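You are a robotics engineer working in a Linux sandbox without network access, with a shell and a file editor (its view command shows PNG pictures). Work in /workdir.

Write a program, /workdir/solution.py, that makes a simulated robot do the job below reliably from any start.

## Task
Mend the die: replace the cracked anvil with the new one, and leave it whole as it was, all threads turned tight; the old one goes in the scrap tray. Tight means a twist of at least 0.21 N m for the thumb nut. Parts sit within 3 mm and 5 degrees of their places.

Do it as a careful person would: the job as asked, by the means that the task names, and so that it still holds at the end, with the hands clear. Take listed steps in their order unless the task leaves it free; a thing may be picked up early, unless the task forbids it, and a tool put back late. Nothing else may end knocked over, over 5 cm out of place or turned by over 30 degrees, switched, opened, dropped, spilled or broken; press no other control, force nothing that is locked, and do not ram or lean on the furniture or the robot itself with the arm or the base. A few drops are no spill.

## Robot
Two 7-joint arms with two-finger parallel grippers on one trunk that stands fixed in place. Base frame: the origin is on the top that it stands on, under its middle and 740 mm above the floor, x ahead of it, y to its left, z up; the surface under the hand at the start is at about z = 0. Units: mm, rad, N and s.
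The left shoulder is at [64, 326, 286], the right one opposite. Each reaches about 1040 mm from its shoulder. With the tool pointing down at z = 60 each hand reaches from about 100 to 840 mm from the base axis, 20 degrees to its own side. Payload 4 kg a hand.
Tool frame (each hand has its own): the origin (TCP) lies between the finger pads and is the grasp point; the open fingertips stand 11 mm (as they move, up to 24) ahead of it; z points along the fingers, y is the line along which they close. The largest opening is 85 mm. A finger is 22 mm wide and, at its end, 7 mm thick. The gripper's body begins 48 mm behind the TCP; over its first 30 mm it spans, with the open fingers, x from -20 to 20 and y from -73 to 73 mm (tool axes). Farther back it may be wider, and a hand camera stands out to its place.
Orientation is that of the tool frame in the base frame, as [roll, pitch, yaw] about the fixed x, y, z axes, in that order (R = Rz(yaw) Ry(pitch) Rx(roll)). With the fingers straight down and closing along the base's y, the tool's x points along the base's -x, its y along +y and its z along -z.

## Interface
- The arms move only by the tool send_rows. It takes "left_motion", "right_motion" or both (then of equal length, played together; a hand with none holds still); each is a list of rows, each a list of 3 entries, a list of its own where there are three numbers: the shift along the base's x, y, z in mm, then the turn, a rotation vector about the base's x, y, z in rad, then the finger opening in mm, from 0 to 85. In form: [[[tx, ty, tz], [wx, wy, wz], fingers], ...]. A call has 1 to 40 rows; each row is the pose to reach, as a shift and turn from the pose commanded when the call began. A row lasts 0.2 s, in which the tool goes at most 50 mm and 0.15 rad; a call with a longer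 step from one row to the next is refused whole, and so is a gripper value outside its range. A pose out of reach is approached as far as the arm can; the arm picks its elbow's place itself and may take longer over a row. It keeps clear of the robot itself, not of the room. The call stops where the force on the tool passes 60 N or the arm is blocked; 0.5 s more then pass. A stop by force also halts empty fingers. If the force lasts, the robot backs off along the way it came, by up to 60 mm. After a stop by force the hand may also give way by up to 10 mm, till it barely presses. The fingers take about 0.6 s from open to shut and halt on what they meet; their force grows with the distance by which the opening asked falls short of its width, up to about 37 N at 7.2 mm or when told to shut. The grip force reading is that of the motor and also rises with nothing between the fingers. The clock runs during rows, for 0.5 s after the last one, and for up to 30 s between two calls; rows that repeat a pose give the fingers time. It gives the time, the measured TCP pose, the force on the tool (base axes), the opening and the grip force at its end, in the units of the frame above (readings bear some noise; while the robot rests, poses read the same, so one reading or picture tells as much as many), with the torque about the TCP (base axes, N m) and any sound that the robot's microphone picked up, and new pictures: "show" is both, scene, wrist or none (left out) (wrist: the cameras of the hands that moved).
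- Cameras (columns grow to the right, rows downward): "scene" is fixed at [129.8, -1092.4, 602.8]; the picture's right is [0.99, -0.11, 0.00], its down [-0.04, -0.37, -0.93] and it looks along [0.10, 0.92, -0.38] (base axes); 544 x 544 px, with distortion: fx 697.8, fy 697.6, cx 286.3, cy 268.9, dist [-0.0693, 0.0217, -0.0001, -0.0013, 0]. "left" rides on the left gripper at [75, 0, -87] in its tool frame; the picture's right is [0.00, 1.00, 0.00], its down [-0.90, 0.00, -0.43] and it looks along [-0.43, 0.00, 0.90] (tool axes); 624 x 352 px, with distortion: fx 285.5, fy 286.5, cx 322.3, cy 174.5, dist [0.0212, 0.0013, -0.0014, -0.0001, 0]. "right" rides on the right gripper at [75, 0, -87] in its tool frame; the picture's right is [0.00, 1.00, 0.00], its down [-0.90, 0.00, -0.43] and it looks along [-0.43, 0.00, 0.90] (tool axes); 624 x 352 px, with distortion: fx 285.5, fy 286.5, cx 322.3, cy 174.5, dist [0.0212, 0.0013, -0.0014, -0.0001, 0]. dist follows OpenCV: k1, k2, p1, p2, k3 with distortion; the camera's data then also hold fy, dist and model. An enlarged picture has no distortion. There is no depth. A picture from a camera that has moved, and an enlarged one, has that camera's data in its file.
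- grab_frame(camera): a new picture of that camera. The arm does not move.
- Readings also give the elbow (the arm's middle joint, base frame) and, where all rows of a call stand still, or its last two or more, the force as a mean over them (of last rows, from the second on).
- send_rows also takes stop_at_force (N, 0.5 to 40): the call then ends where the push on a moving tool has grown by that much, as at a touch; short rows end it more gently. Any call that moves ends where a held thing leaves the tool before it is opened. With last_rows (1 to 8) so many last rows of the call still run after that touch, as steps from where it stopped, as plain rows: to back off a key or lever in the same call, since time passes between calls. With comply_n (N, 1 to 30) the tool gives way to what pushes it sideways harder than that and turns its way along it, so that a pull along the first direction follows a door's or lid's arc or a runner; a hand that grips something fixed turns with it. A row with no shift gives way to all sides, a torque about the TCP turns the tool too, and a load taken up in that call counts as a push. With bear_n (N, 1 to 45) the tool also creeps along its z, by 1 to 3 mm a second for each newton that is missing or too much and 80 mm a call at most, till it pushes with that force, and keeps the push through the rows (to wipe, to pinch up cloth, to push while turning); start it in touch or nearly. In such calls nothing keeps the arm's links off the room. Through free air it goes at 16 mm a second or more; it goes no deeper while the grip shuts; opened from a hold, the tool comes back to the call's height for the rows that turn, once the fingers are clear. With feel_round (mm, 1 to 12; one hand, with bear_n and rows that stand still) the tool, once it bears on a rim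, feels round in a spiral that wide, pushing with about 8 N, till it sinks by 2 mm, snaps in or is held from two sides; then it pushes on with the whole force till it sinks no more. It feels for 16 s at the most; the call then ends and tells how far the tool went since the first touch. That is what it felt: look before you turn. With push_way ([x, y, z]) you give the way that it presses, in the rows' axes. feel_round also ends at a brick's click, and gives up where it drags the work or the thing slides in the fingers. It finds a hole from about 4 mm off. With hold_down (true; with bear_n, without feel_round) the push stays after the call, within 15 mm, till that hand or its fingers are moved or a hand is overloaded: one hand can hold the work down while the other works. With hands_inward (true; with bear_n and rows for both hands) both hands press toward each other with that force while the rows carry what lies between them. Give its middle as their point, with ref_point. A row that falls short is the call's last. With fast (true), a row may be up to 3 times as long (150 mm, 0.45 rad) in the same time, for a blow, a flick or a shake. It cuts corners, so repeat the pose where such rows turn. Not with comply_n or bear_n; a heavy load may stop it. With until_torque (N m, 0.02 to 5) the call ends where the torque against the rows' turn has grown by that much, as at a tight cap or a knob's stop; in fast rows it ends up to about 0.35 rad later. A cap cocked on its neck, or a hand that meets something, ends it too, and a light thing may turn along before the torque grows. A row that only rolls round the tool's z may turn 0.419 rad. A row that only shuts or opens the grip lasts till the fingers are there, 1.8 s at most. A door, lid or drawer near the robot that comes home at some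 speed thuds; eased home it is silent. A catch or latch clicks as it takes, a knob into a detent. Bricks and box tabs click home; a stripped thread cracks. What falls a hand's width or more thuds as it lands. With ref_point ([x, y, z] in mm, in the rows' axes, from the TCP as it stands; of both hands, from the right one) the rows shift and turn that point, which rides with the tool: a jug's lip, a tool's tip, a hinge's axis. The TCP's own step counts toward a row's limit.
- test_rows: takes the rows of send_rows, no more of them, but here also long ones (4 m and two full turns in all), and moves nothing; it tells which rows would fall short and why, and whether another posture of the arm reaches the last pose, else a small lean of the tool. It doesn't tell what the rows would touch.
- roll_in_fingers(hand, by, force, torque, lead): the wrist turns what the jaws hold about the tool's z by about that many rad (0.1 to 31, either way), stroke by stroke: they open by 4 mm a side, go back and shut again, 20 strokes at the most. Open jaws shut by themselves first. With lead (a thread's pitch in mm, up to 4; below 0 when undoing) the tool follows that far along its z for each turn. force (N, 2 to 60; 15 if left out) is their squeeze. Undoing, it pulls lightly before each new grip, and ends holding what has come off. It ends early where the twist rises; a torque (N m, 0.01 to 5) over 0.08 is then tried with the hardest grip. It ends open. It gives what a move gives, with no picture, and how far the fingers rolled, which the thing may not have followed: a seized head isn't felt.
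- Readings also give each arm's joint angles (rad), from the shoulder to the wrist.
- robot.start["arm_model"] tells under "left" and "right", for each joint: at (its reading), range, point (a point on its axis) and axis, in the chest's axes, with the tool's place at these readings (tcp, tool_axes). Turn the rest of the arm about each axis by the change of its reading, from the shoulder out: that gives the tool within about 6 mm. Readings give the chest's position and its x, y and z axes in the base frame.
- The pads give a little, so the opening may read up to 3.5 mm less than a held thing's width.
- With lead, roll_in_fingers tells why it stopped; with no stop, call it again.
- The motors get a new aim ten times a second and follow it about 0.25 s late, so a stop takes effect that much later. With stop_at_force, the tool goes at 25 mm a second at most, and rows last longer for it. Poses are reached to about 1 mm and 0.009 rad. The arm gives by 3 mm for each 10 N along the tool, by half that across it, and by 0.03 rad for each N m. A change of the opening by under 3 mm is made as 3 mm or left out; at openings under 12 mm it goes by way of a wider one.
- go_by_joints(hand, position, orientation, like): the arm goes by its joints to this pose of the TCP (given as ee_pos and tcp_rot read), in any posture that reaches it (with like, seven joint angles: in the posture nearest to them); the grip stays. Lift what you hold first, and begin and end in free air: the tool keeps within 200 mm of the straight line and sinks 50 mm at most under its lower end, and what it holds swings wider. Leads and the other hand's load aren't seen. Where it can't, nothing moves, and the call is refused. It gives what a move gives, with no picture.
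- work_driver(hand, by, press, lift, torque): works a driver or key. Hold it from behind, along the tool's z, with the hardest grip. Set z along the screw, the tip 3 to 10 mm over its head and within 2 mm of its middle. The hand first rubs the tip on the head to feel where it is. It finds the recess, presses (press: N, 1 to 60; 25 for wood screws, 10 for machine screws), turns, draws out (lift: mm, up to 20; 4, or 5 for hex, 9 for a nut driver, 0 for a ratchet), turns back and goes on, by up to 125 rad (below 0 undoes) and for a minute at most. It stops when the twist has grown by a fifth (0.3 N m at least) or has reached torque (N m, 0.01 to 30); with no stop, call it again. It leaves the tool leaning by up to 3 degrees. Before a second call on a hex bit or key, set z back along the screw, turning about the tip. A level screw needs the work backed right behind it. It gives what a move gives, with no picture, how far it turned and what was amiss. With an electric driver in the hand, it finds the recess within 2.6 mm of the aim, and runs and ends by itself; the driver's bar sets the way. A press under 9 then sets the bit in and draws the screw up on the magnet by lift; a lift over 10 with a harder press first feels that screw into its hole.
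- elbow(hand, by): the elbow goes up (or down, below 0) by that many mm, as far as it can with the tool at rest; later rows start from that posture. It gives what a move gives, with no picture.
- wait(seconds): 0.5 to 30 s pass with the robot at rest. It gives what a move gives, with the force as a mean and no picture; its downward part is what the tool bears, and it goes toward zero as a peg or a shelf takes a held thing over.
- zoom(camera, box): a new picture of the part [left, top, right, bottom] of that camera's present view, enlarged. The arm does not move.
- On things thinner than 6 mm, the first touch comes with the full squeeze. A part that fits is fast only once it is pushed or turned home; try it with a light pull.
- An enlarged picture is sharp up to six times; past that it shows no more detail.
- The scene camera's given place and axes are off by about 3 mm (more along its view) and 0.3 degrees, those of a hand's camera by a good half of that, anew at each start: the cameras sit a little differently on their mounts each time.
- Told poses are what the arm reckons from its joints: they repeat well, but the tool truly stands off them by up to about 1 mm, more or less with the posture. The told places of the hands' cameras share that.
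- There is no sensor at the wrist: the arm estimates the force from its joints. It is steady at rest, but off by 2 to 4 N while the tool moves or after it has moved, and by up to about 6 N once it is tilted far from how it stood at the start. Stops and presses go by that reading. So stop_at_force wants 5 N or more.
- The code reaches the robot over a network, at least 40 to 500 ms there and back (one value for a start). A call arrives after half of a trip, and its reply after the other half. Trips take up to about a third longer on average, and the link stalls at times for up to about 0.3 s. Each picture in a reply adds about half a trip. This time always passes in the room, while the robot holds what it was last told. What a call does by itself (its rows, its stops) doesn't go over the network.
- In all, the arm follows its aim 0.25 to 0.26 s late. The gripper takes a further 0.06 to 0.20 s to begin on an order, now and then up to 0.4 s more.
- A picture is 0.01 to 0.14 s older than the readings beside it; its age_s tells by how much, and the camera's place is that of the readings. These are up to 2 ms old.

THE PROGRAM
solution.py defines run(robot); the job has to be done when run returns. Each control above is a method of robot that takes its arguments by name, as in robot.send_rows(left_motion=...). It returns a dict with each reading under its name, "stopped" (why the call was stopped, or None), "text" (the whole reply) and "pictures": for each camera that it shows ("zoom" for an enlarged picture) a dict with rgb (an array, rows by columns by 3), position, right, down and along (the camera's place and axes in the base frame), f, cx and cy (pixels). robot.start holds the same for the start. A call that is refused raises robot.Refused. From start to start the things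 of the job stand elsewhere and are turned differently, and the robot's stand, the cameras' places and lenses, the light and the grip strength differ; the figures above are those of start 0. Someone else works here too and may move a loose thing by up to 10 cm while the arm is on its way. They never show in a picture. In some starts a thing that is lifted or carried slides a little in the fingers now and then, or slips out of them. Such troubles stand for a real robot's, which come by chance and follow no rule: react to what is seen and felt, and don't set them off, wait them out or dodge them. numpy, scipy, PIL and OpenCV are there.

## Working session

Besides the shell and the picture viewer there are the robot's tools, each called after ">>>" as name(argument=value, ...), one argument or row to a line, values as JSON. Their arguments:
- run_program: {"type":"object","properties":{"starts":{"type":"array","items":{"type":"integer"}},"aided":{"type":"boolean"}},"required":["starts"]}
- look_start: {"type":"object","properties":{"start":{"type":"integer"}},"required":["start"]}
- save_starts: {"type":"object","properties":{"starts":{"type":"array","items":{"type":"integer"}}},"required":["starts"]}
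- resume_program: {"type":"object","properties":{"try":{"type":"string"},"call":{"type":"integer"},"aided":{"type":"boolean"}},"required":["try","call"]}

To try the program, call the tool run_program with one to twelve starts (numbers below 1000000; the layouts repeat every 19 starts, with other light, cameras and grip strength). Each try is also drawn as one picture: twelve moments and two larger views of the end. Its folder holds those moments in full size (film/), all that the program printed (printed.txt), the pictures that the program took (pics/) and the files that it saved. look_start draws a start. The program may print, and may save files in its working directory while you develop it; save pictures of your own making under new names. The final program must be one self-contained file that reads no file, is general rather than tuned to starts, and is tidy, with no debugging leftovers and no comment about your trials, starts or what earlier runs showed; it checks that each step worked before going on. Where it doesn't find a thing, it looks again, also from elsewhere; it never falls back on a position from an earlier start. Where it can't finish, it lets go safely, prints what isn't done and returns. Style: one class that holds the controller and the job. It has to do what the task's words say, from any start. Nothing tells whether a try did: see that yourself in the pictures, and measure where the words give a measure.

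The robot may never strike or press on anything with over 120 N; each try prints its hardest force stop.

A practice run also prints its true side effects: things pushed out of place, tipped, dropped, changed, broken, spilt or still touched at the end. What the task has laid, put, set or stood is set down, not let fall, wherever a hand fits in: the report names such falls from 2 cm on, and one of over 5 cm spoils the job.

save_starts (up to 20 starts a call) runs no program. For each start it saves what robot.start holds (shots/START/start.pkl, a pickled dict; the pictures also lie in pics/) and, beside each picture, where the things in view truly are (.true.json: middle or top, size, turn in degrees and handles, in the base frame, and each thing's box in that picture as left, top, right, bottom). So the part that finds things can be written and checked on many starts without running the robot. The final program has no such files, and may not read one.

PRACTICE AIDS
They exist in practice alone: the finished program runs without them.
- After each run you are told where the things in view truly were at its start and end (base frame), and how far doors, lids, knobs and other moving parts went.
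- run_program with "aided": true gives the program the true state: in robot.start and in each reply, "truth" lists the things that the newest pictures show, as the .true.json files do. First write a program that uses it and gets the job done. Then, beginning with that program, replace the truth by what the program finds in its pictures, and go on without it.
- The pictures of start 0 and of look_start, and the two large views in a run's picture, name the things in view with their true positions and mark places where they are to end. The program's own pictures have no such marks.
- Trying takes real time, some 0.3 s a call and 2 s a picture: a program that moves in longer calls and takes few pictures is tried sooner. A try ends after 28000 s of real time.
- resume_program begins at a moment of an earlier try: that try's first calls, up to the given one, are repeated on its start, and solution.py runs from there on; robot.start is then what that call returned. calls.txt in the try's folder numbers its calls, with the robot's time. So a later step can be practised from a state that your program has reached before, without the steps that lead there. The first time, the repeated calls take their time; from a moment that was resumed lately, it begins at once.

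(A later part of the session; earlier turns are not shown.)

```bash
cd /workdir && cat src/d_class.py
```

```text
# ---------------------------------------------------------------- the job

TIGHTENING_TORQUE = 0.45
CHECKING_TORQUE = 0.38
SEAT_TOLERANCE = 3.5
GOOD_MATCH = 0.5
ATTEMPTS = 10


def thing(name, form, seat=None):
    """Something on the bench; seat is where it belongs in the frame of the die's shoe.

    pose is None while it is lost, and doubtful while it has not been seen from close by.
    undisturbed marks the parts that still sit on the die as they were found.
    """
    return SimpleNamespace(name=name, shape=form, seat=seat, pose=None, last_pose=pose_at(400),
                           doubtful=False, fell=False, on_die=False, undisturbed=False)


class DieMender:
    """Drives the arms, keeps track of the things on the bench and does the job."""

    def __init__(self, robot):
        self.robot = robot
        self.reading = robot.start
        self.lenses = robot.start["pictures"]
        self.hand = "right"
        self.aims = {hand: self.tool(hand) for hand in SIDES}
        self.openings = dict.fromkeys(SIDES, 85)
        self.mount_errors = {}
        self.held = self.grip = self.width = None
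        self.free = np.zeros(MAP_PLACES.shape[:2], bool)
        self.clutter = np.zeros(MAP_PLACES.shape[:2], np.float32)

        self.body = thing("robot", ROBOT_BODY)
        self.body.pose = np.eye(4)
        self.shoe = thing("die", SHOE, np.eye(4))
        self.tray = thing("scrap tray", TRAY)
        self.leaflet = thing("leaflet", LEAFLET)
        self.old_anvil = thing("cracked anvil", OLD_ANVIL, pose_at(z=16))
        self.new_anvil = thing("new anvil", NEW_ANVIL, pose_at(z=16))
        self.stripper = thing("stripper plate", STRIPPER, pose_at(z=34))
        self.punch = thing("punch plate", PUNCH, pose_at(z=56))
        self.springs = [thing(f"spring {k}", SPRING, pose_at(x, z=40)) for k, x in enumerate(PILLARS, 1)]
        self.nuts = [thing(f"thumb nut {k}", NUT, pose_at(x, z=86)) for k, x in enumerate(PILLARS, 1)]
        self.stack = [self.stripper, *self.springs, self.punch, *self.nuts]
        for part in (self.old_anvil, *self.stack):
            part.on_die = part.undisturbed = True
        self.things = [self.body, self.tray, self.shoe, self.leaflet, self.old_anvil, self.new_anvil, *self.stack]

    # ------------------------------------------------------------ controller

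    @property
    def aim(self):
        """The pose last commanded to the working hand."""
        return self.aims[self.hand]

    @property
    def gap(self):
        return self.reading[f"{self.hand}_finger_gap"]

    def tool(self, hand=None):
        """The measured pose of a hand."""
        hand = hand or self.hand
        return pose_at(*self.reading[f"{hand}_ee_pos"], *self.reading[f"{hand}_tcp_rot"][::-1])

    def command(self, control, ends_at=None, **arguments):
        """Runs a control of the robot and returns why it stopped early, if it did."""
        self.reading = getattr(self.robot, control)(**arguments)
        stopped = self.reading["stopped"]
        self.aims[self.hand] = self.tool() if stopped or ends_at is None else ends_at
        if self.held:
            self.held.pose = self.tool() @ self.grip
            if self.gap < self.width - 4.5:
                part, self.held = self.held, None
                part.fell = True
                self.lose(part)
                raise RuntimeError(f"the {part.name} slipped out of the fingers")
        return stopped

    def send(self, rows, ends_at, **options):
        return self.command("send_rows", ends_at, **{f"{self.hand}_motion": rows}, **options)

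    def follow(self, waypoints, pace=35.0, **options):
        """Moves through the waypoints by at most pace mm a row; returns why it stopped, if it did."""
        poses = [self.aim]
        for waypoint in waypoints:
            start, step = poses[-1], between(poses[-1], waypoint)
            count = int(max(np.linalg.norm(step[:3]) / pace, np.linalg.norm(step[3:]) / 0.125)) + 1
            poses += [nudged(start, step * k / count) for k in range(1, count + 1)]
        for first in range(1, len(poses), 40):
            batch = poses[first:first + 40]
            stopped = self.send(as_rows(self.aim, batch, self.openings[self.hand]), batch[-1], **options)
            if stopped:
                return stopped
        return None

    def probe(self, goal, limit, pace=5.0):
        """Goes straight to the goal unless the push grows by limit first; tells if it did."""
        start, step = self.aim, between(self.aim, goal)
        stopped = self.follow([goal], pace, stop_at_force=limit)
        if stopped and "row's line" in self.reading["text"]:
            share = between(start, self.tool())[:3] @ step[:3] / max(step[:3] @ step[:3], 1.0)
            self.aims[self.hand] = nudged(start, step * share)
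        return bool(stopped)

    def slide(self, height, limit, pace=5.0):
        """Probes straight up or down by this much."""
        return self.probe(shifted(self.aim, height * UP), limit, pace)

    def set_fingers(self, opening):
        self.openings[self.hand] = min(opening, 85)
        self.follow([self.aim])

    def twist(self):
        """The tool's twist from the arm's bearing, on the side of the circle where the wrist is wound."""
        joint = SIDES[self.hand] * self.reading[f"{self.hand}_joint angles"][6]
        twist = polar(self.hand, self.aim)[2]
        return twist if abs(twist) < TWIST_LIMIT else joint + wrap(twist - joint)

    def roll_to(self, twist, lead=0.0):
        """Rolls the upright tool to this twist, following a thread of this pitch."""
        angle = twist - self.twist()
        step = np.r_[lead * angle / (2 * PI) * UP, -angle * self.aim[:3, 2]]
        count = int(abs(angle) / 0.4) + 1
        rows = [[(step[:3] * k / count).tolist(), (step[3:] * k / count).tolist(), self.openings[self.hand]]
                for k in range(1, count + 1)]
        stopped = self.send(rows, nudged(self.aim, step))
        if stopped:
            raise RuntimeError(f"the wrist was stopped: {stopped}")

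    # ------------------------------------------------------------ getting about

    def placed_things(self, ignore=()):
        return [item for item in self.things
                if item.pose is not None and item is not self.held and all(item is not other for other in ignore)]

    def die_things(self):
        return [self.shoe] + [item for item in self.things if item.on_die]

    def relief(self, margin, ignore=(), clutter=True):
        """Map of how high things stand, each widened by the margin."""
        heights = self.clutter * clutter
        for item in self.placed_things(ignore):
            points = apply(item.pose, item.shape.cloud)
            col, row = np.rint(cells(points)).astype(int).clip(0, np.array(heights.shape[::-1]) - 1).T
            np.maximum.at(heights, (row, col), points[:, 2].astype(np.float32))
        return cv2.dilate(heights, disc(round(margin / CELL)))

    def safe_relief(self, margin):
        """The relief that the hand keeps over on its way."""
        return np.maximum(self.relief(margin) + 10, 38)

    def hand_cloud(self, opening=None):
        """Points all over the working hand and what it holds, in the tool frame."""
        cloud = hand_shape(round(self.gap if opening is None else opening)).cloud
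        return np.r_[cloud, apply(self.grip, self.held.shape.cloud)] if self.held else cloud

    @staticmethod
    def headroom(pose, cloud, relief):
        points = apply(pose, cloud)
        return np.min(points[:, 2] - sample(relief, cells(points)))

    def route(self, goal, bulge, cloud, relief):
        """Poses that swing round the shoulder to the goal, lifted over what stands in the way."""
        start, end = polar(self.hand, self.aim), polar(self.hand, goal)
        start[2] = self.twist()
        change = end - start
        count = int(max((apart(self.aim, goal) + 2 * abs(bulge)) / 22,
                        np.linalg.norm([change[0] + change[2], *change[3:]]) / 0.11)) + 1
        track = np.linspace(start, end, count + 1)
        track[:, 1] += bulge * np.sin(np.linspace(0, PI, count + 1))
        poses = [from_polar(self.hand, *point) for point in track]
        lowest = maximum_filter1d([-self.headroom(pose, cloud, relief) for pose in poses], 3)
        lowest[[0, -1]] = np.maximum(lowest[[0, -1]], [self.aim[2, 3], goal[2, 3]])
        return [shifted(pose, height * UP) for pose, height in zip(poses, taut(lowest))]

    def clear_route(self, goal, opening, margin):
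        """The lowest route to the goal that the arm can follow, or None."""
        cloud = np.r_[self.hand_cloud(), self.hand_cloud(None if self.held else opening)]
        relief = self.safe_relief(margin)
        routes = []
        for bulge in (0, -60, 60, -130, 130, -220, 220) if apart(self.aim, goal) > 60 else (0,):
            poses = self.route(goal, bulge, cloud, relief)
            if all(effort(self.hand, pose) < np.inf for pose in poses[2:] + poses[-1:]):
                routes.append((max(pose[2, 3] for pose in poses) + abs(bulge) / 2, poses))
        for _, poses in sorted(routes, key=lambda entry: entry[0]):
            rows = as_rows(self.aim, poses[1:-1:max(3, len(poses) // 12)] + poses[-1:], opening)
            if "fall short" not in self.robot.test_rows(**{f"{self.hand}_motion": rows})["text"]:
                return poses
        return None

    def travel(self, goal, opening=85):
        """Goes through free air to the goal, or as low over it as is clear; tells if there was a way."""
        opening = 0 if self.held else opening
        poses = self.clear_route(goal, opening, 12)
        if poses is None and self.headroom(self.aim, self.hand_cloud(85), self.safe_relief(12)) < -60:
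            opening = min(opening, self.openings[self.hand])
            poses = self.clear_route(goal, opening, 2)
        if poses is None:
            return False
        self.openings[self.hand] = opening
        for stretch in (poses + poses[-1:], poses[-1:]):
            stopped = self.follow(stretch)
            if stopped:
                raise RuntimeError(f"the arm was stopped on its way: {stopped}")
            if not self.retrim():
                break
        return True

    def retrim(self):
        """Brings the aim in line with the hand at rest in free air; tells if they were far apart."""
        drift = between(self.aim, self.tool())
        far = np.linalg.norm(drift[:3]) > 2.2 or np.linalg.norm(drift[3:]) > 0.015
        self.aims[self.hand] = nudged(self.aim, drift * (1 if far else 0.3))
        return far

    def go_over(self, goal, height, opening=85):
        if goal is None or not self.travel(shifted(goal, height * UP), opening):
            raise RuntimeError("no clear way for the arm")

    def withdraw(self):
        """Takes the working hand up and out to its own side."""
        for distance in (390, 330, 450):
            if self.travel(shifted(from_polar(self.hand, -0.5 * SIDES[self.hand], distance, 0), 440 * UP)):
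                return
        raise RuntimeError("no clear way for the arm")

    def use(self, hand):
        """Makes this the working hand, with the other one out of its way."""
        if hand != self.hand:
            self.withdraw()
            self.hand = hand
        if hand not in self.mount_errors and self.shoe.pose is not None:
            self.calibrate()

    def nearest_hand(self, *places):
        """The hand that works most easily over these places."""
        def strain(hand):
            distances = [np.linalg.norm(place[:2] - SHOULDERS[hand][:2]) for place in places]
            return np.maximum(0, np.abs(np.subtract(distances, 470)) - 130).sum() + 15 * (hand != self.hand)
        return min(SIDES, key=strain)

    # ------------------------------------------------------------ looking

    def look(self, item=None):
        """A picture from the working hand, enlarged on the item if one is given."""
        lens = as_view(self.lenses[self.hand])
        frame = np.array(lens.rgb.shape[1::-1])
        low, high = np.zeros(2), frame
        if item:
            pixels = project(lens, apply(item.pose, item.shape.corners), self.tool() @ CAMERA_IN_TOOL)
            low, high = (pixels.min(0) - 30).clip(0, frame), (pixels.max(0) + 30).clip(0, frame)
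            size = frame * np.clip(max((high - low) / frame), 0.33, 1.0)
            low = ((low + high - size) / 2).clip(0, frame - size)
            high = low + size
        box = [int(value) for value in (*low, *high)]
        view = as_view(self.robot.zoom(camera=self.hand, box=box)["pictures"]["zoom"])
        view.camera = nudged(view.camera, self.mount_errors.get(self.hand, np.zeros(6)), view.camera[:3, :3])
        view.fine = view.rgb.astype(np.float32)
        view.colours = colour_masks(view.rgb)
        view.colours["floor"] &= item is None
        border = 1.8 * pixels_per_mm(view, self.tool()[:3, 3])
        view.fingers = grown(silhouette(view, hand_shape(round(self.gap)).solids[:4], self.tool()), border)
        view.covered = view.fingers.copy()
        if self.held:
            view.covered |= grown(silhouette(view, self.held.shape.solids, self.held.pose), 2 * border)
        return view

    def peer(self, point, distance, twist, pitch=0.0):
        """Points the camera at a place from about this distance, twist and pitch; tells if it could."""
        bearing = polar(self.hand, pose_at(*point, roll=PI))[0]
        cloud, relief = self.hand_cloud(85), self.safe_relief(12)
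        options = []
        for turn, tip, farther, ahead in itertools.product(
                (0, -0.4, 0.4, -0.9, 0.9, -1.6, 1.6), (0, -0.25, 0.25, -0.55, 0.55), (0, -25, 50), (0, -40, 40)):
            target = apply(CAMERA_IN_TOOL, [0, ahead, distance + farther])
            tool = pose_at(*point, bearing + twist + turn, pitch + tip, PI) @ pose_at(*-target)
            cost = effort(self.hand, tool) / 4 + abs(turn) + 4 * abs(tip) + abs(farther) / 40 + abs(ahead) / 60
            if cost < np.inf:
                options.append((cost, tool))
        options.sort(key=lambda option: option[0])
        clear = (tool for _, tool in options if self.headroom(tool, cloud, relief) > -15)
        return any(self.travel(tool) for tool in itertools.islice(clear, 8))

    def look_around(self, point, distance, item=None):
        """Pictures of a place from all sides that the arm can get to."""
        twists = np.array([2.3, 0.8, -0.8, -2.3]) * (1 if self.twist() > 0 else -1)
        views = [self.look(item) for twist in twists if self.peer(point, distance, twist)]
        if not views:
            raise RuntimeError("no way to get a look")
        return views

    def hidden_in(self, view, ignore=()):
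        """The pixels that show the hand or known things."""
        known = np.zeros_like(view.covered)
        for item in self.placed_things(ignore):
            known |= silhouette(view, item.shape.solids, item.pose)
        return view.covered | grown(known, 3)

    def evidence(self, view, item):
< truncated lines 304-679 >
... 200:
                    break
        return [pose for _, pose in sorted(spots, key=lambda spot: spot[0])]

    # ------------------------------------------------------------ handling parts

    def close_on(self, part, width):
        self.set_fingers(0)
        if abs(self.gap - width) > 3.5:
            part.doubtful = not part.undisturbed
            raise RuntimeError(f"the fingers did not close on the {part.name}")

    def reach_for(self, part, hold, width):
        """Brings the open fingers to this pose in a part's frame; tells if the arm has a way there."""
        above = part.pose @ hold @ pose_at(z=-30)
        if not self.travel(above, width + 10):
            return False
        touched = self.aim[2, 3] > above[2, 3] + 1 and self.probe(above, 10)
        if not touched and self.stands(part):
            self.confirm(part, 1.5)
        if touched or self.probe(part.pose @ hold, 10) and self.tool()[2, 3] > (part.pose @ hold)[2, 3] + 3:
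            part.doubtful = not part.undisturbed
            raise RuntimeError(f"the fingers met something on the way to the {part.name}")
        return True

    def back_off(self):
        """Opens the fingers a little and draws the hand back."""
        self.held = None
        if self.gap > 3:
            self.set_fingers(self.gap + (0 if self.openings[self.hand] else 10))
        self.probe(self.aim @ pose_at(z=-30), 20)

    def lift(self):
        """Raises the held part straight up, clear of what is under it or goes through it."""
        sunk = -self.headroom(self.held.pose, self.held.shape.cloud, self.relief(2))
        if self.slide(np.clip(sunk + 6, 15, 90), 30):
            raise RuntimeError(f"the {self.held.name} sticks")

    def pick(self, part, onward=None):
        """Takes a part off the bench or the die; tells if the grip suits where it is to go on to."""
        choices = self.grasps(part, onward, SIDES)
        if choices:
            self.use(choices[0].hand)
            if part.on_die or self.stands(part):
                self.examine(part, part.pose @ choices[0].hold.tool)
        if part.on_die and part.shape is NUT:
            tool, width, direct = self.unscrew(part), NUT_WIDTH, False
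        else:
            for choice in self.grasps(part, onward, [self.hand])[:15]:
                if self.reach_for(part, choice.hold.tool, choice.hold.width):
                    tool, width, direct = part.pose @ choice.hold.tool, choice.hold.width, choice.direct
                    break
            else:
                raise RuntimeError(f"no hand can get at the {part.name}")
            self.close_on(part, width)
        self.held, self.width, self.grip = part, width, np.linalg.inv(tool) @ part.pose
        self.grip[[0, 2], 3] = (np.linalg.inv(self.tool()) @ part.pose)[[0, 2], 3]
        self.lift()
        part.on_die = part.undisturbed = part.fell = False
        return direct

    @staticmethod
    def stands(part):
        """Whether a part is upright on the bench."""
        return tilt_of(part.pose) < 0.02 and abs(part.pose[2, 3]) < 2

    def set_down(self, tool):
        """Lowers the held part until it stands and lets go; tells if that was near this tool pose."""
        self.probe(shifted(tool, 7 * UP), 8)
        for _ in range(3):
            touched = self.slide(tool[2, 3] - 10 - self.aim[2, 3], 6, pace=2)
            if self.tool()[2, 3] < tool[2, 3] + 3:
                break
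        if not touched or self.tool()[2, 3] > tool[2, 3] + 4:
            self.lift()
            return False
        self.back_off()
        return True

    def put_aside(self, goal):
        """Stands the held part on a bare spot of the bench, as near to upright as the grip allows."""
        part = self.held
        for _ in range(6):
            attitude = resting(part.shape, self.grip, round(self.width))
            if attitude is None:
                attitude = standing(part.shape, pose_at(roll=PI) @ self.grip)
            for pose in self.free_spots(attitude, goal)[:1]:
                if self.travel(shifted(pose @ np.linalg.inv(self.grip), 40 * UP)):
                    self.map_bench([self.look()])
                    if sample(self.free, cells(apply(pose, part.shape.cloud))).mean() > 0.97:
                        if tilt_of(pose) < 0.02:
                            self.measure_grip()
                        if self.set_down(pose @ np.linalg.inv(self.grip)):
                            part.pose, part.doubtful = pose, tilt_of(pose) > 0.02
                            if not part.doubtful:
                                self.examine(part, self.aim)
                            return
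                self.free &= np.linalg.norm(MAP_PLACES - pose[:2, 3], axis=-1) > 40
        raise RuntimeError(f"no free spot for the {part.name}")

    def locate(self, part):
        """Makes sure that it is known exactly how a part lies."""
        self.find(self.shoe)
        self.find(part)
        self.inspect(part)

    def fetch(self, part, onward, goal):
        """Gets a part into a hand that can take it to its goal, by way of the bench if need be."""
        for _ in range(6):
            if self.pick(part, onward):
                return
            self.put_aside(goal)
            self.locate(part)
        raise RuntimeError(f"the {part.name} can't be brought within reach")

    def grip_nut(self, nut, twist):
        """Brings the open fingers down around a nut on its stud."""
        yaw = polar(self.hand, nut.pose)[0] + twist
        tool = pose_at(*nut.pose[:3, 3], yaw, roll=PI) @ pose_at(z=-3.2 - fingertips(NUT_WIDTH))
        if not self.reach_for(nut, np.linalg.inv(nut.pose) @ tool, NUT_WIDTH):
            raise RuntimeError(f"no hand can get at the {nut.name}")

    def stroke(self, nut, angle):
        """Takes a new grip on a nut and turns it by this angle, up its stud if that is positive."""
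        if self.openings[self.hand] == 0:
            self.set_fingers(NUT_WIDTH + 10)
            self.roll_to(-angle / 2)
        self.close_on(nut, NUT_WIDTH)
        self.roll_to(angle / 2, THREAD_PITCH)
        rise = min(angle * THREAD_PITCH / (2 * PI), THREAD_LENGTH - self.over_its_seat(nut))
        nut.pose = shifted(nut.pose, rise * UP)

    def unscrew(self, nut):
        """Turns a nut off its stud, stroke by stroke; ends holding it and returns the tool pose."""
        self.grip_nut(nut, -STROKE_LIMIT)
        nut.undisturbed = False
        for _ in range(16):
            self.stroke(nut, 2 * STROKE_LIMIT)
            if self.over_its_seat(nut) > THREAD_LENGTH - 0.01:
                start, before = self.aim, self.tool()[2, 3]
                self.slide(4, 12, pace=1)
                if self.tool()[2, 3] > before + 2.5:
                    nut.pose = shifted(nut.pose, (self.tool()[2, 3] - before) * UP)
                    return self.aim
                self.follow([start], 2)
        raise RuntimeError(f"the {nut.name} does not come off")

    def insert(self, part, rest):
        """Lowers the held part into the pocket or over the pillars, till it stands this high over its seat."""
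        entry = self.guided_length(part)
        self.go_over(self.held_at(self.at_seat), entry + 12)
        tool = self.held_at(self.at_seat) if self.measure_grip() else None
        if tool is None:
            raise RuntimeError(f"the {part.name} sits badly in the fingers")
        self.follow([shifted(tool, (entry + 10) * UP), shifted(tool, (entry + 4) * UP)], 6)
        self.slide(-9, 6, pace=2)
        for _ in range(4):
            height = self.over_its_seat(part)
            if height > rest + 9 and entry - height > 3:
                self.slide(rest + 7 - height, 12, pace=4)
            if not self.slide(rest - 6 - self.over_its_seat(part), 7, pace=2) and self.over_its_seat(part) < rest - 4:
                break
            if self.over_its_seat(part) < rest + SEAT_TOLERANCE:
                return
            self.send([[[0, 0, 0], [0, 0, 0], 0]] * 2, None, bear_n=8, feel_round=4)
        raise RuntimeError(f"the {part.name} does not go onto its seat")

    def check_seated(self, part, rest):
        """Looks whether a part stands this high over its seat."""
        part.pose, part.on_die, part.doubtful = shifted(self.shoe.pose @ part.seat, rest * UP), True, True
        self.examine(part, self.aim)
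        seated = part.pose
        matched = self.measure([self.look(part)], part, (1.5, 1.5, 1, 0, 0, 0 if part.shape.round else 0.01))
        if not matched or np.linalg.norm(between(seated, part.pose)[:3]) > 3:
            raise RuntimeError(f"the {part.name} does not seem to be on its seat")
        part.pose, part.doubtful = seated, False

    # ------------------------------------------------------------ the steps of the job

    def take_off(self, part):
        for _ in range(6):
            self.locate(part)
            if not part.on_die and self.stands(part):
                return
            self.pick(part)
            self.put_aside(self.shoe.pose[:3, 3])
        raise RuntimeError(f"the {part.name} can't be stood on the bench")

    def scrap(self, part):
        self.find(self.tray)
        self.locate(part)
        if not self.in_tray(part) or part.fell and self.grasps(part, self.at_tray, SIDES):
            self.fetch(part, self.at_tray, self.tray.pose[:3, 3])
            for _ in range(3):
                self.go_over(self.held_at(self.at_tray), 38)
                before = self.tray.pose
                self.lose(self.tray)
                if not self.spot(self.tray, [self.look()]):
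                    raise RuntimeError("the scrap tray is not where it was")
                if apart(before, self.tray.pose) < 12:
                    break
            self.measure_grip()
            self.go_over(self.held_at(self.at_tray), 38)
            if not self.set_down(self.held_at(self.at_tray)):
                raise RuntimeError(f"the {part.name} did not touch down in the tray")
            self.lose(part)
            self.peer(self.tray.pose[:3, 3], 260, *polar(self.hand, self.aim)[2:4])
            part.pose = next((pose for _, pose in self.candidates(part, [self.look()], heights=(TRAY_FLOOR,))), None)
            part.doubtful = True
            if part.pose is None or not self.in_tray(part):
                raise RuntimeError(f"the {part.name} is not to be seen in the tray")

    def in_tray(self, part):
        x, y, z = apply(np.linalg.inv(self.tray.pose) @ part.pose, part.shape.middle)
        return abs(x) < 48 and abs(y) < 40 and z < 32

    def put_on(self, part):
        rest = THREAD_LENGTH if part.shape is NUT else 0.0
        self.locate(part)
        if part.fell or not (part.on_die and self.over_its_seat(part) < rest + SEAT_TOLERANCE):
            self.fetch(part, self.at_seat, self.shoe.pose[:3, 3])
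            self.insert(part, rest)
            self.back_off()
            self.check_seated(part, rest)

    def approach_nut(self, nut, twist):
        """Brings the better hand down around a nut on its stud, after a fresh look at the die."""
        self.find(self.shoe)
        self.use(self.nearest_hand(nut.pose[:3, 3]))
        self.examine(nut, from_polar(self.hand, 0, 400, twist))
        self.grip_nut(nut, twist)

    def run_down(self, nut):
        """Screws a nut down to just over the plate; to tighten one alone would tip the stack."""
        self.find(self.shoe)
        angle = (self.over_its_seat(nut) - 0.6) * 2 * PI / THREAD_PITCH
        strokes = int(np.ceil(angle / (2 * STROKE_LIMIT)))
        if strokes > 0:
            self.approach_nut(nut, angle / strokes / 2)
            for _ in range(strokes):
                self.stroke(nut, -angle / strokes)
            self.back_off()

    def resists(self, nut):
        """Tries a nut with a slow turn in the hardest grip; tells if it takes the checking torque."""
        self.close_on(nut, NUT_WIDTH)
        rows = [[[0, 0, 0], [0, 0, -0.02 * k], 0] for k in range(1, 21)]
        return "torque grew" in (self.send(rows, None, until_torque=CHECKING_TORQUE) or "")

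    def tighten(self, nut):
        """Turns a nut on until it has twice shown to be tight."""
        self.approach_nut(nut, 0.3)
        signs = 0
        for _ in range(6):
            stopped = self.command("roll_in_fingers", hand=self.hand, by=6, force=30, lead=THREAD_PITCH,
                                   torque=TIGHTENING_TORQUE) or ""
            signs += ("torque asked" in stopped or "too hard" in stopped) + self.resists(nut)
            if signs >= 2:
                self.back_off()
                nut.pose = self.shoe.pose @ nut.seat
                return
        raise RuntimeError(f"the {nut.name} does not get tight")

    def check_die(self):
        self.find(self.shoe)
        for part in (self.punch, *self.nuts):
            self.check_seated(part, 0.0)

    def regroup(self):
        """After a setback, frees the hand and looks at what has changed around it."""
        place = self.aim[:3, 3]
        if self.held and not self.held.on_die:
            self.lift()
            self.put_aside(place)
        else:
            self.back_off()
        if self.mount_errors:
            self.take_stock(place)
            self.find(self.shoe)
            self.examine(self.shoe, self.aim)

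    def persist(self, step, *parts):
        """Does a step, trying again after setbacks; tells if it got done."""
        for attempt in range(ATTEMPTS):
            try:
                if attempt:
                    self.regroup()
                step(*parts)
                return True
            except (RuntimeError, self.robot.Refused) as trouble:
                print(f"Setback: {trouble}.")
        return False

    def stand_clear(self):
        """Sets down what the hand may still hold, and takes the hand away."""
        with contextlib.suppress(RuntimeError, self.robot.Refused):
            if self.held:
                self.slide(-self.held.pose[2, 3] - 10, 8, pace=3)
                self.back_off()
        with contextlib.suppress(RuntimeError, self.robot.Refused):
            self.withdraw()

    def mend(self):
        steps = [("find the things", self.survey)]
        steps += [(f"take off the {part.name}", self.take_off, part) for part in reversed(self.stack)]
        steps += [("scrap the cracked anvil", self.scrap, self.old_anvil)]
        for part in (self.new_anvil, *self.stack):
            steps += [(f"put on the {part.name}", self.put_on, part)]
            steps += [(f"run down the {part.name}", self.run_down, part)] if part.shape is NUT else []
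        steps += [(f"tighten the {nut.name}", self.tighten, nut) for nut in (*self.nuts[::-1], self.nuts[1])]
        steps += [("check the die", self.check_die)]
        while steps and self.persist(*steps[0][1:]):
            steps.pop(0)
        self.stand_clear()
        print("Not done: " + ", ".join(step[0] for step in steps) + "." if steps else "The die is mended.")


def run(robot):
    DieMender(robot).mend()
```

```bash
cd /workdir && sed -n 300,682p src/d_class.py
```

```text
            known |= silhouette(view, item.shape.solids, item.pose)
        return view.covered | grown(known, 3)

    def evidence(self, view, item):
        """How each pixel speaks for showing this thing: from 1 for its colour to -1 for the bench."""
        shade, own = view.colours["shade"], view.colours[item.shape.colour]
        weights = np.where(view.colours["bench"], np.where(shade < 0.6, -0.4, -1.0), 0.3)
        blind = view.covered | view.colours["floor"]
        for other in self.placed_things([item]):
            known = grown(silhouette(view, other.shape.solids, other.pose), 3)
            weights[known] = -0.3
            if other is self.shoe and item is self.new_anvil and known.any() and not self.stripper.on_die:
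                blind |= known & (shade < 1.25 * np.median(shade[known]))
            elif other is self.body or other is self.leaflet or other.shape.colour == item.shape.colour:
                blind |= known
        return np.where(blind, 0, np.where(own, 1, weights)).astype(np.float32)

    def afloat(self, item, pose, relief):
        """How far, up to 8 mm, a thing in this pose is from resting on the bench or on the relief."""
        lowest = apply(pose, item.shape.corners)[:, 2].min()
        return min(abs(lowest), abs(self.headroom(pose, item.shape.cloud, relief)), 8)

    def candidates(self, item, views, attitudes=(np.eye(4),), heights=(0,)):
        """(score, pose) pairs, best first, for where a thing may be in the views."""
        evidence = [self.evidence(view, item) for view in views]
        relief, found = self.relief(2, [item]), []
        for fit, pose in match_silhouette(views, evidence, item.shape, attitudes, heights, relief):
            if item is not self.leaflet and pose[:3, 0] @ item.last_pose[:3, 0] < 0:
                pose = pose @ pose_at(yaw=PI)
            fit -= 0.2 * (sample(self.clutter, cells(apply(pose, [item.shape.middle])))[0] > 0)
            fit -= 0.015 * self.afloat(item, pose, relief) * (len(attitudes) > 1)
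            if fit > 0.45:
                found.append((fit - apart(pose, item.last_pose) / 2500, pose))
        return distinct(item.shape, found)

    def fallen_candidates(self, part, views):
        """The candidates for a part that may lie any way up, on the bench or on the die."""
        heights = {0, TRAY_FLOOR, POCKET_RIM} | {round(item.seat[2, 3] + item.shape.height)
                                                 for item in self.die_things()[1:] if item is not part}
        return self.candidates(part, views, part.shape.attitudes, sorted(heights))

    def spot(self, item, views):
        """Places a lost thing roughly where the views show it; tells if they do."""
        if item is self.shoe:
            return self.spot_die(views)
        found = self.candidates(item, views) if item.seat is None else self.fallen_candidates(item, views)
        if found:
            item.pose, item.doubtful = found[0][1], item.seat is not None
        return bool(found)

    def spot_die(self, views):
        """Places the die and what sits on it by its topmost plate; tells if the views show it."""
        marker = next((plate for plate in (self.punch, self.stripper) if plate.on_die), self.shoe)
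        for _, pose in self.candidates(marker, views, heights=marker.seat[2, 3:])[:1]:
            self.shoe.pose = pose @ np.linalg.inv(marker.seat)
            for part in self.die_things()[1:]:
                part.pose = shifted(self.shoe.pose @ part.seat, max(0, part.last_pose[2, 3] - part.seat[2, 3]) * UP)
        return self.shoe.pose is not None

    def match(self, views, items, spread, axes=np.eye(3)):
        """Fits the items, as one body, to the edges: the share that matches, their motion and the camera's.

        spread is the likely error along and about the axes, and may go on with that of the camera.
        """
        points = np.concatenate([apply(item.pose, item.shape.rim_points) for item in items])
        ways = np.concatenate([item.shape.rim_ways @ item.pose[:3, :3].T for item in items])
        frame = pose_at(*points.mean(0))
        frame[:3, :3] = axes
        spread = np.pad(np.array(spread, float), (0, 12 - len(spread)))

        def motion(state):
            return nudged(frame, state[:6], axes) @ np.linalg.inv(frame)

        def attempt(state):
            moved, seen, rims = apply(motion(state), points), [], []
            for view in views:
                mask = view.fingers if items[0] is self.held else view.covered
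                shows = ~sample(np.pad(mask[4:-4, 4:-4], 4, constant_values=True), project(view, moved), True)
                for item in self.placed_things(items):
                    shows &= ~blocked(moved, view.camera[:3, 3], item.shape, item.pose)
                for item in items:
                    shows &= ~blocked(moved, view.camera[:3, 3], item.shape, motion(state) @ item.pose)
                if shows.sum() >= 20:
                    seen.append(view)
                    rims.append((points[shows], ways[shows]))
            return match_edges(seen, rims, frame, spread, state) if seen else (state, 0.0)

        stride = np.r_[np.full(3, 5.0), np.full(3, 7 / np.linalg.norm(points - points.mean(0), axis=1).max())]
        counts = np.floor(2 * spread[:6] / stride).astype(int)
        starts = sorted(itertools.product(*(range(-n, n + 1) for n in counts)), key=np.linalg.norm)
        state, share = np.zeros(12), 0.0
        for start in starts[:80]:
            state, share = max((state, share), attempt(np.r_[start * stride, np.zeros(6)]), key=lambda r: r[1])
            if share > 0.85:
                break
        state, share = attempt(state)
        return share, motion(state), state[6:]

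    def measure(self, views, part, spread, axes=np.eye(3)):
        """Corrects the pose of a part from its edges; tells if they matched."""
        share, motion, _ = self.match(views, [part], spread, axes)
        if share > GOOD_MATCH:
            part.pose = motion @ part.pose
        return share > GOOD_MATCH

    def measure_die(self, views, spread=(6, 6, 0.3, 0, 0, 0.04)):
        """Corrects the pose of the die, and returns the error of the camera's mount."""
        items = [self.shoe] + [item for item in self.things if item.undisturbed]
        share, motion, mount_error = self.match(views, items, spread)
        if share < GOOD_MATCH:
            self.lose(self.shoe)
            raise RuntimeError("the die is not where it was")
        for item in self.die_things():
            item.pose = motion @ item.pose
        return mount_error

    def measure_grip(self):
        """Finds how the held part sits between the fingers; tells if it could be made out."""
        part, views, axes = self.held, [self.look(self.held)], self.tool()[:3, :3]
        firm = self.match(views, [part], (2, 0.4, 0.15, 0, 0.002, 0), axes)
        slid = self.match(views, [part], (5, 0.4, 5, 0, 0.15, 0), axes)
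        share, motion, _ = firm if firm[0] > slid[0] - 0.1 else slid
        if share < GOOD_MATCH:
            self.set_fingers(0)
            return False
        part.pose = motion @ part.pose
        self.grip = np.linalg.inv(self.tool()) @ part.pose
        return True

    def calibrate(self):
        """Finds how the camera sits on the working hand from views of the die from all sides."""
        views = self.look_around(apply(self.shoe.pose, [0, 0, 55]), 220, self.shoe)
        places = []
        for view in views:
            self.measure_die([view], (6, 6, 1.5, 0, 0, 0.04))
            places.append(self.shoe.pose[:3, 3] * (1, 1, 0))
        for item in self.die_things()[::-1]:
            item.pose = shifted(item.pose, np.mean(places, axis=0) - self.shoe.pose[:3, 3])
        self.mount_errors[self.hand] = self.measure_die(views, (3, 3, 0, 0, 0, 0.02, 2, 2, 2, 0.004, 0.004, 0.004))

    def map_bench(self, views):
        """Notes where the bench is bare, and how high the unknown things on it may stand."""
        def seen(masks, height=0.0):
            return np.any([on_map(view, mask, height) for view, mask in zip(views, masks)], axis=0)

        other = [opened(~view.colours["bench"] & ~self.hidden_in(view)) for view in views]
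        green = [view.colours["bench"] & ~view.covered for view in views]
        bare = seen(green)
        taken = opened(seen(other) & ~bare)
        self.free = (self.free | bare) & ~taken
        self.clutter[bare | (self.relief(4, clutter=False) > 0)] = 0
        if len(views) > 1:
            taken = opened(taken & ~seen([view.colours["floor"] for view in views]))
            for height in (16, 35, 70, 110, 280):
                self.clutter[taken] = height
                taken &= ~seen(green, height)

    def overview(self, ahead):
        """Pictures of the whole bench from both hands, held high and this far ahead."""
        views = []
        for self.hand in SIDES:
            self.openings[self.hand] = 85
            self.follow([shifted(self.aim, max(0, 420 - self.aim[2, 3]) * UP)])
        for self.hand in sorted(SIDES, key=lambda hand: SIDES[hand] * self.tool(hand)[1, 3]):
            side = SIDES[self.hand]
            tool = pose_at(ahead, -300 * side, 460, -side * PI / 2, 0, PI)
            bearing, _, twist, _, _ = polar(self.hand, tool)
            self.command("go_by_joints", hand=self.hand, position=tool[:3, 3].tolist(),
                         orientation=[PI, 0, -side * PI / 2],
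                         like=[side * bearing, 0.3, 0, 1.3, 0, 1.6, side * twist])
        for self.hand in SIDES:
            for shift in (250, -250):
                views.append(self.look())
                self.follow([shifted(self.aim, [0, shift * SIDES[self.hand], 0])])
        return views

    def survey(self):
        """Finds the tray, the die, the leaflet and the new anvil, and maps the bench."""
        views = []
        for ahead in (450, 580, 330):
            views += self.overview(ahead)
            for item in self.things[1:]:
                item.pose = None
            self.spot(self.tray, views)
            if self.spot_die(views):
                if self.spot(self.leaflet, views) and (np.linalg.inv(self.leaflet.pose) @ self.shoe.pose)[1, 3] > 0:
                    self.leaflet.pose = self.leaflet.pose @ pose_at(yaw=PI)
                self.new_anvil.pose = next((pose for _, pose in self.candidates(self.new_anvil, views)), None)
            if all(item.pose is not None for item in self.things):
                break
        if self.shoe.pose is None:
            raise RuntimeError("the die is not to be seen")
        self.map_bench(views)
        first = self.nearest_hand(*(nut.pose[:3, 3] for nut in self.nuts))
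        self.hand, = set(SIDES) - {first}
        self.use(first)

    def lose(self, item):
        """Forgets where a thing is, and with the die, where the parts on it are."""
        for lost in self.die_things() if item is self.shoe else [item]:
            lost.last_pose, lost.pose = lost.pose, None
        item.on_die = item.undisturbed = False

    def is_gone(self, item, views):
        """Whether the views show bare bench where a thing should be."""
        bare = []
        for view in views:
            inside = silhouette(view, item.shape.solids, item.pose) & ~self.hidden_in(view, [item])
            bare += list(view.colours["bench"][inside] & (view.colours["shade"][inside] > 0.7))
        return len(bare) > 200 and np.mean(bare) > (0.7 if item is self.new_anvil else 0.5)

    def take_stock(self, place, distance=340):
        """Looks over the bench round a place, finds again what has moved or fallen there and maps it anew."""
        views = self.look_around(np.r_[place[:2], 0], distance)
        for item in self.placed_things([self.body]):
            if not item.on_die and self.is_gone(item, views):
                self.lose(item)
        for item in self.things:
            if item.doubtful and item.pose is not None and apart(item.pose, pose_at(*place[:2])) < 200:
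                item.last_pose = item.pose
                self.spot(item, views)
            elif item.pose is None and not item.on_die:
                self.spot(item, views)
        self.map_bench(views)

    def find(self, item):
        """Makes sure that a thing has a place, by looking for it in a widening round if it is lost."""
        for offset, distance in [((0, 0), 340), ((0, 0), 480)] + [(step, 420) for step in ring(220, corners=6)]:
            place = item.last_pose[:2, 3] + offset
            if item.pose is None and np.linalg.norm(place - (450, 0)) < 600:
                self.use(self.nearest_hand(place))
                with contextlib.suppress(RuntimeError):
                    self.take_stock(place, distance)
        if item.pose is None:
            raise RuntimeError(f"the {item.name} is not to be found")

    def examine(self, part, tool):
        """Looks from close by, with the hand turned as in this pose, where exactly an upright part is."""
        if not self.peer(apply(part.pose, [0, 0, part.shape.height]), 185, *polar(self.hand, tool)[2:4]):
            raise RuntimeError(f"no way to look at the {part.name}")
        if part.on_die or part is self.shoe:
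            self.measure_die([self.look(self.shoe)])
        else:
            self.confirm(part, 5)

    def confirm(self, part, leeway):
        """Corrects the pose of an upright part, which should be about this near to where it is thought to be."""
        spread = (leeway, leeway, 0.3, 0, 0, 0 if part.shape.round else leeway / 50)
        part.doubtful = not self.measure([self.look(part)], part, spread)
        if part.doubtful:
            raise RuntimeError(f"the {part.name} is not where it was")

    def inspect(self, part):
        """Finds exactly how a doubtful part lies, whichever way up, from close views all round it."""
        if not part.doubtful:
            return
        part.last_pose, middle = part.pose, apply(part.pose, part.shape.middle)
        self.use(self.nearest_hand(middle))
        views = self.look_around(middle, 210, part)
        trials, relief = [], self.relief(2, [part])
        for score, pose in self.fallen_candidates(part, views)[:10] + [(0.2, part.last_pose)]:
            part.pose = tidied(part.shape, pose)
            share, motion, _ = self.match(views, [part], (2, 2, 2, 0.04, 0.04, 0.04))
            pose = motion @ part.pose if share > GOOD_MATCH else part.pose
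            trials.append((score + max(0, share - 0.4) * (1 - self.afloat(part, pose, relief) / 12), pose))
        score, pose = max(trials, key=lambda trial: trial[0])
        part.pose = tidied(part.shape, pose)
        if score < 0.4:
            self.lose(part)
            raise RuntimeError(f"the {part.name} is not where it was")
        for view in views:
            self.map_bench([view])
        offset = np.linalg.inv(self.shoe.pose @ part.seat) @ part.pose
        part.doubtful = False
        part.on_die = bool(apart(offset, np.eye(4)) < 2.5 and tilt_of(offset) < 0.08
                           and (part.shape.round or abs(np.sin(yaw_of(offset))) < 0.06)
                           and -2.5 < offset[2, 3] < self.guided_length(part) - 2)

    # ------------------------------------------------------------ choosing poses

    def guided_length(self, part):
        """How far the part slides along the pillars, or into the pocket, on its way to its seat."""
        if part is self.old_anvil or part is self.new_anvil:
            return POCKET_RIM - part.seat[2, 3]
        return STUD_TOP - part.seat[2, 3] - (16 if part is self.punch else 0)

    def over_its_seat(self, part):
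        """How high a part on the die stands over its seat."""
        return part.pose[2, 3] - (self.shoe.pose @ part.seat)[2, 3]

    def cheapest(self, options, cloud, relief):
        """Of (cost, tool pose) pairs, the cheapest that the arm reaches and that is clear."""
        for cost, tool in sorted((option for option in options if option[0] < np.inf), key=lambda o: o[0]):
            if self.headroom(tool, cloud, relief) > -0.5:
                return cost, tool
        return np.inf, None

    def at_seat(self, part, hand, grip, width, relief):
        """The cost and the best tool pose for putting a part that is held thus on its seat."""
        options = []
        for turn in np.arange(16) * PI / 8 if part.shape.round else (0, PI):
            tool = self.shoe.pose @ part.seat @ pose_at(yaw=turn) @ np.linalg.inv(grip)
            reversed_plate = turn > 0 and (part is self.stripper or part is self.punch)
            twisting = abs(polar(hand, tool)[2] - polar(hand, part.pose @ np.linalg.inv(grip))[2])
            cost = effort(hand, tool, self.guided_length(part) + 15) + 4 * reversed_plate + 0.2 * twisting
            options.append((cost, tool))
        return self.cheapest(options, hand_shape(round(width) + 10).cloud, relief - 3 * (part is self.held))

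    def at_tray(self, part, hand, grip, width, relief):
        """The cost and the best tool pose for setting a part that is held thus down in the tray."""
        options = []
        for turn, pitch in itertools.product(np.arange(16) * PI / 8, np.arange(-6, 7) * 0.15):
            tool = pose_at(yaw=yaw_of(self.tray.pose) + turn, pitch=pitch, roll=PI)
            for along in (0, -18, 18):
                place = apply(self.tray.pose @ pose_at(yaw=turn), [along, 0, TRAY_FLOOR])
                pose = pose_at(*place) @ standing(part.shape, tool @ grip) @ np.linalg.inv(grip)
                options.append((effort(hand, pose, 45) + 4 * abs(pitch) + abs(along) / 20, pose))
        cloud = np.r_[hand_shape(round(width) + 10).cloud, apply(grip, part.shape.cloud)]
        return self.cheapest(options, cloud, cv2.dilate(relief, disc(3)))

    def held_at(self, onward):
        """The tool pose that takes the held part to the place that onward plans for, or None."""
        return onward(self.held, self.hand, self.grip, self.width, self.relief(4))[1]

    def grasps(self, part, onward, hands):
        """Ways to take a part, best first; the direct ones can take it on to where onward plans for."""
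        relief, close_relief = self.relief(4, [part]), self.relief(2, [part])
        rise = self.guided_length(part) + 15 if part.on_die else 45
        options = []
        for hold in part.shape.holds:
            tool, grip = part.pose @ hold.tool, np.linalg.inv(hold.tool)
            if lean_of(tool) > LEAN_LIMIT or part.on_die and not hold.square:
                continue
            costs = {hand: effort(hand, tool, rise) for hand in hands}
            if (min(costs.values()) == np.inf
                    or self.headroom(tool, hand_shape(round(hold.width) + 10).cloud, relief) < -0.3
                    or self.headroom(tool, hand_shape(round(hold.width)).cloud, close_relief) < -0.3):
                continue
            attitude = resting(part.shape, grip, round(hold.width))
            detour = np.inf if attitude is None else 7 * bool(onward) + 6 * tilt_of(attitude)
            for hand, cost in costs.items():
                further = np.inf
                if onward and hold.square and cost < np.inf:
                    further = onward(part, hand, grip, hold.width, relief)[0] / 2
                cost += hold.cost + min(further, detour) + 2.5 * (hand != self.hand)
                cost += 0.05 * abs(polar(hand, tool)[2] - self.twist())
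                if cost < np.inf:
                    options.append(SimpleNamespace(cost=cost, hand=hand, hold=hold, direct=further < detour))
        return sorted(options, key=lambda option: option.cost)

    def free_spots(self, attitude, goal):
        """Poses for the held part on bare bench within reach of the goal, best first."""
        part = self.held
        bare = cv2.medianBlur((self.free & (self.relief(2) == 0)).view(np.uint8), 5)
        room = cv2.distanceTransform(bare, cv2.DIST_L2, 5) * CELL
        places = MAP_PLACES[::6, ::6][room[::6, ::6] > 35]
        cost = np.linalg.norm(places - part.pose[:2, 3], axis=1) + np.linalg.norm(places - goal[:2], axis=1) / 2
        for hand in {self.hand, self.nearest_hand(goal)}:
            cost += 4 * np.maximum(0, np.abs(np.linalg.norm(places - SHOULDERS[hand][:2], axis=1) - 470) - 140)
        for column in (np.zeros(3), *SHOULDERS.values()):
            cost += 4 * np.maximum(0, 210 - np.linalg.norm(places - column[:2], axis=1))
        loose = self.relief(part.shape.corners[:, 1].max() + 10, self.die_things()) > 0
        way = part.pose[:2, 3] + np.linspace(0.2, 0.9, 8)[:, None, None] * (places - part.pose[:2, 3])
        cost += 25 * sample(loose, cells(way)).sum(0)
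        outline = part.shape.cloud[::len(part.shape.cloud) // 60]
        options = []
        for turn in np.arange(-3, 5) * PI / 4:
            pose = pose_at(yaw=yaw_of(self.aim) - yaw_of(attitude @ np.linalg.inv(self.grip)) + turn) @ attitude
            space = sample(room, cells(places[:, None] + apply(pose, outline)[:, :2])).min(1)
            price = cost + 20 * abs(turn) - 2 * np.minimum(space, 55)
            options += [(price[k], k, pose) for k in np.flatnonzero(space > 26)]
        cloud, relief = np.r_[hand_shape(round(self.width) + 10).cloud, hand_shape(85).cloud], self.relief(14)
        spots = []
        for price, k, pose in sorted(options, key=lambda option: option[0]):
            pose = shifted(pose, np.r_[places[k], 0])
            tool = pose @ np.linalg.inv(self.grip)
            strain = effort(self.hand, tool, 45) - 5 * lean_of(tool)
            if strain < np.inf and abs(polar(self.hand, tool)[2]) < 2.4 and self.headroom(tool, cloud, relief) > -4:
                spots.append((price + 40 * strain, pose))
                if len(spots) > 200:
                    break
        return [pose for _, pose in sorted(spots, key=lambda spot: spot[0])]
```

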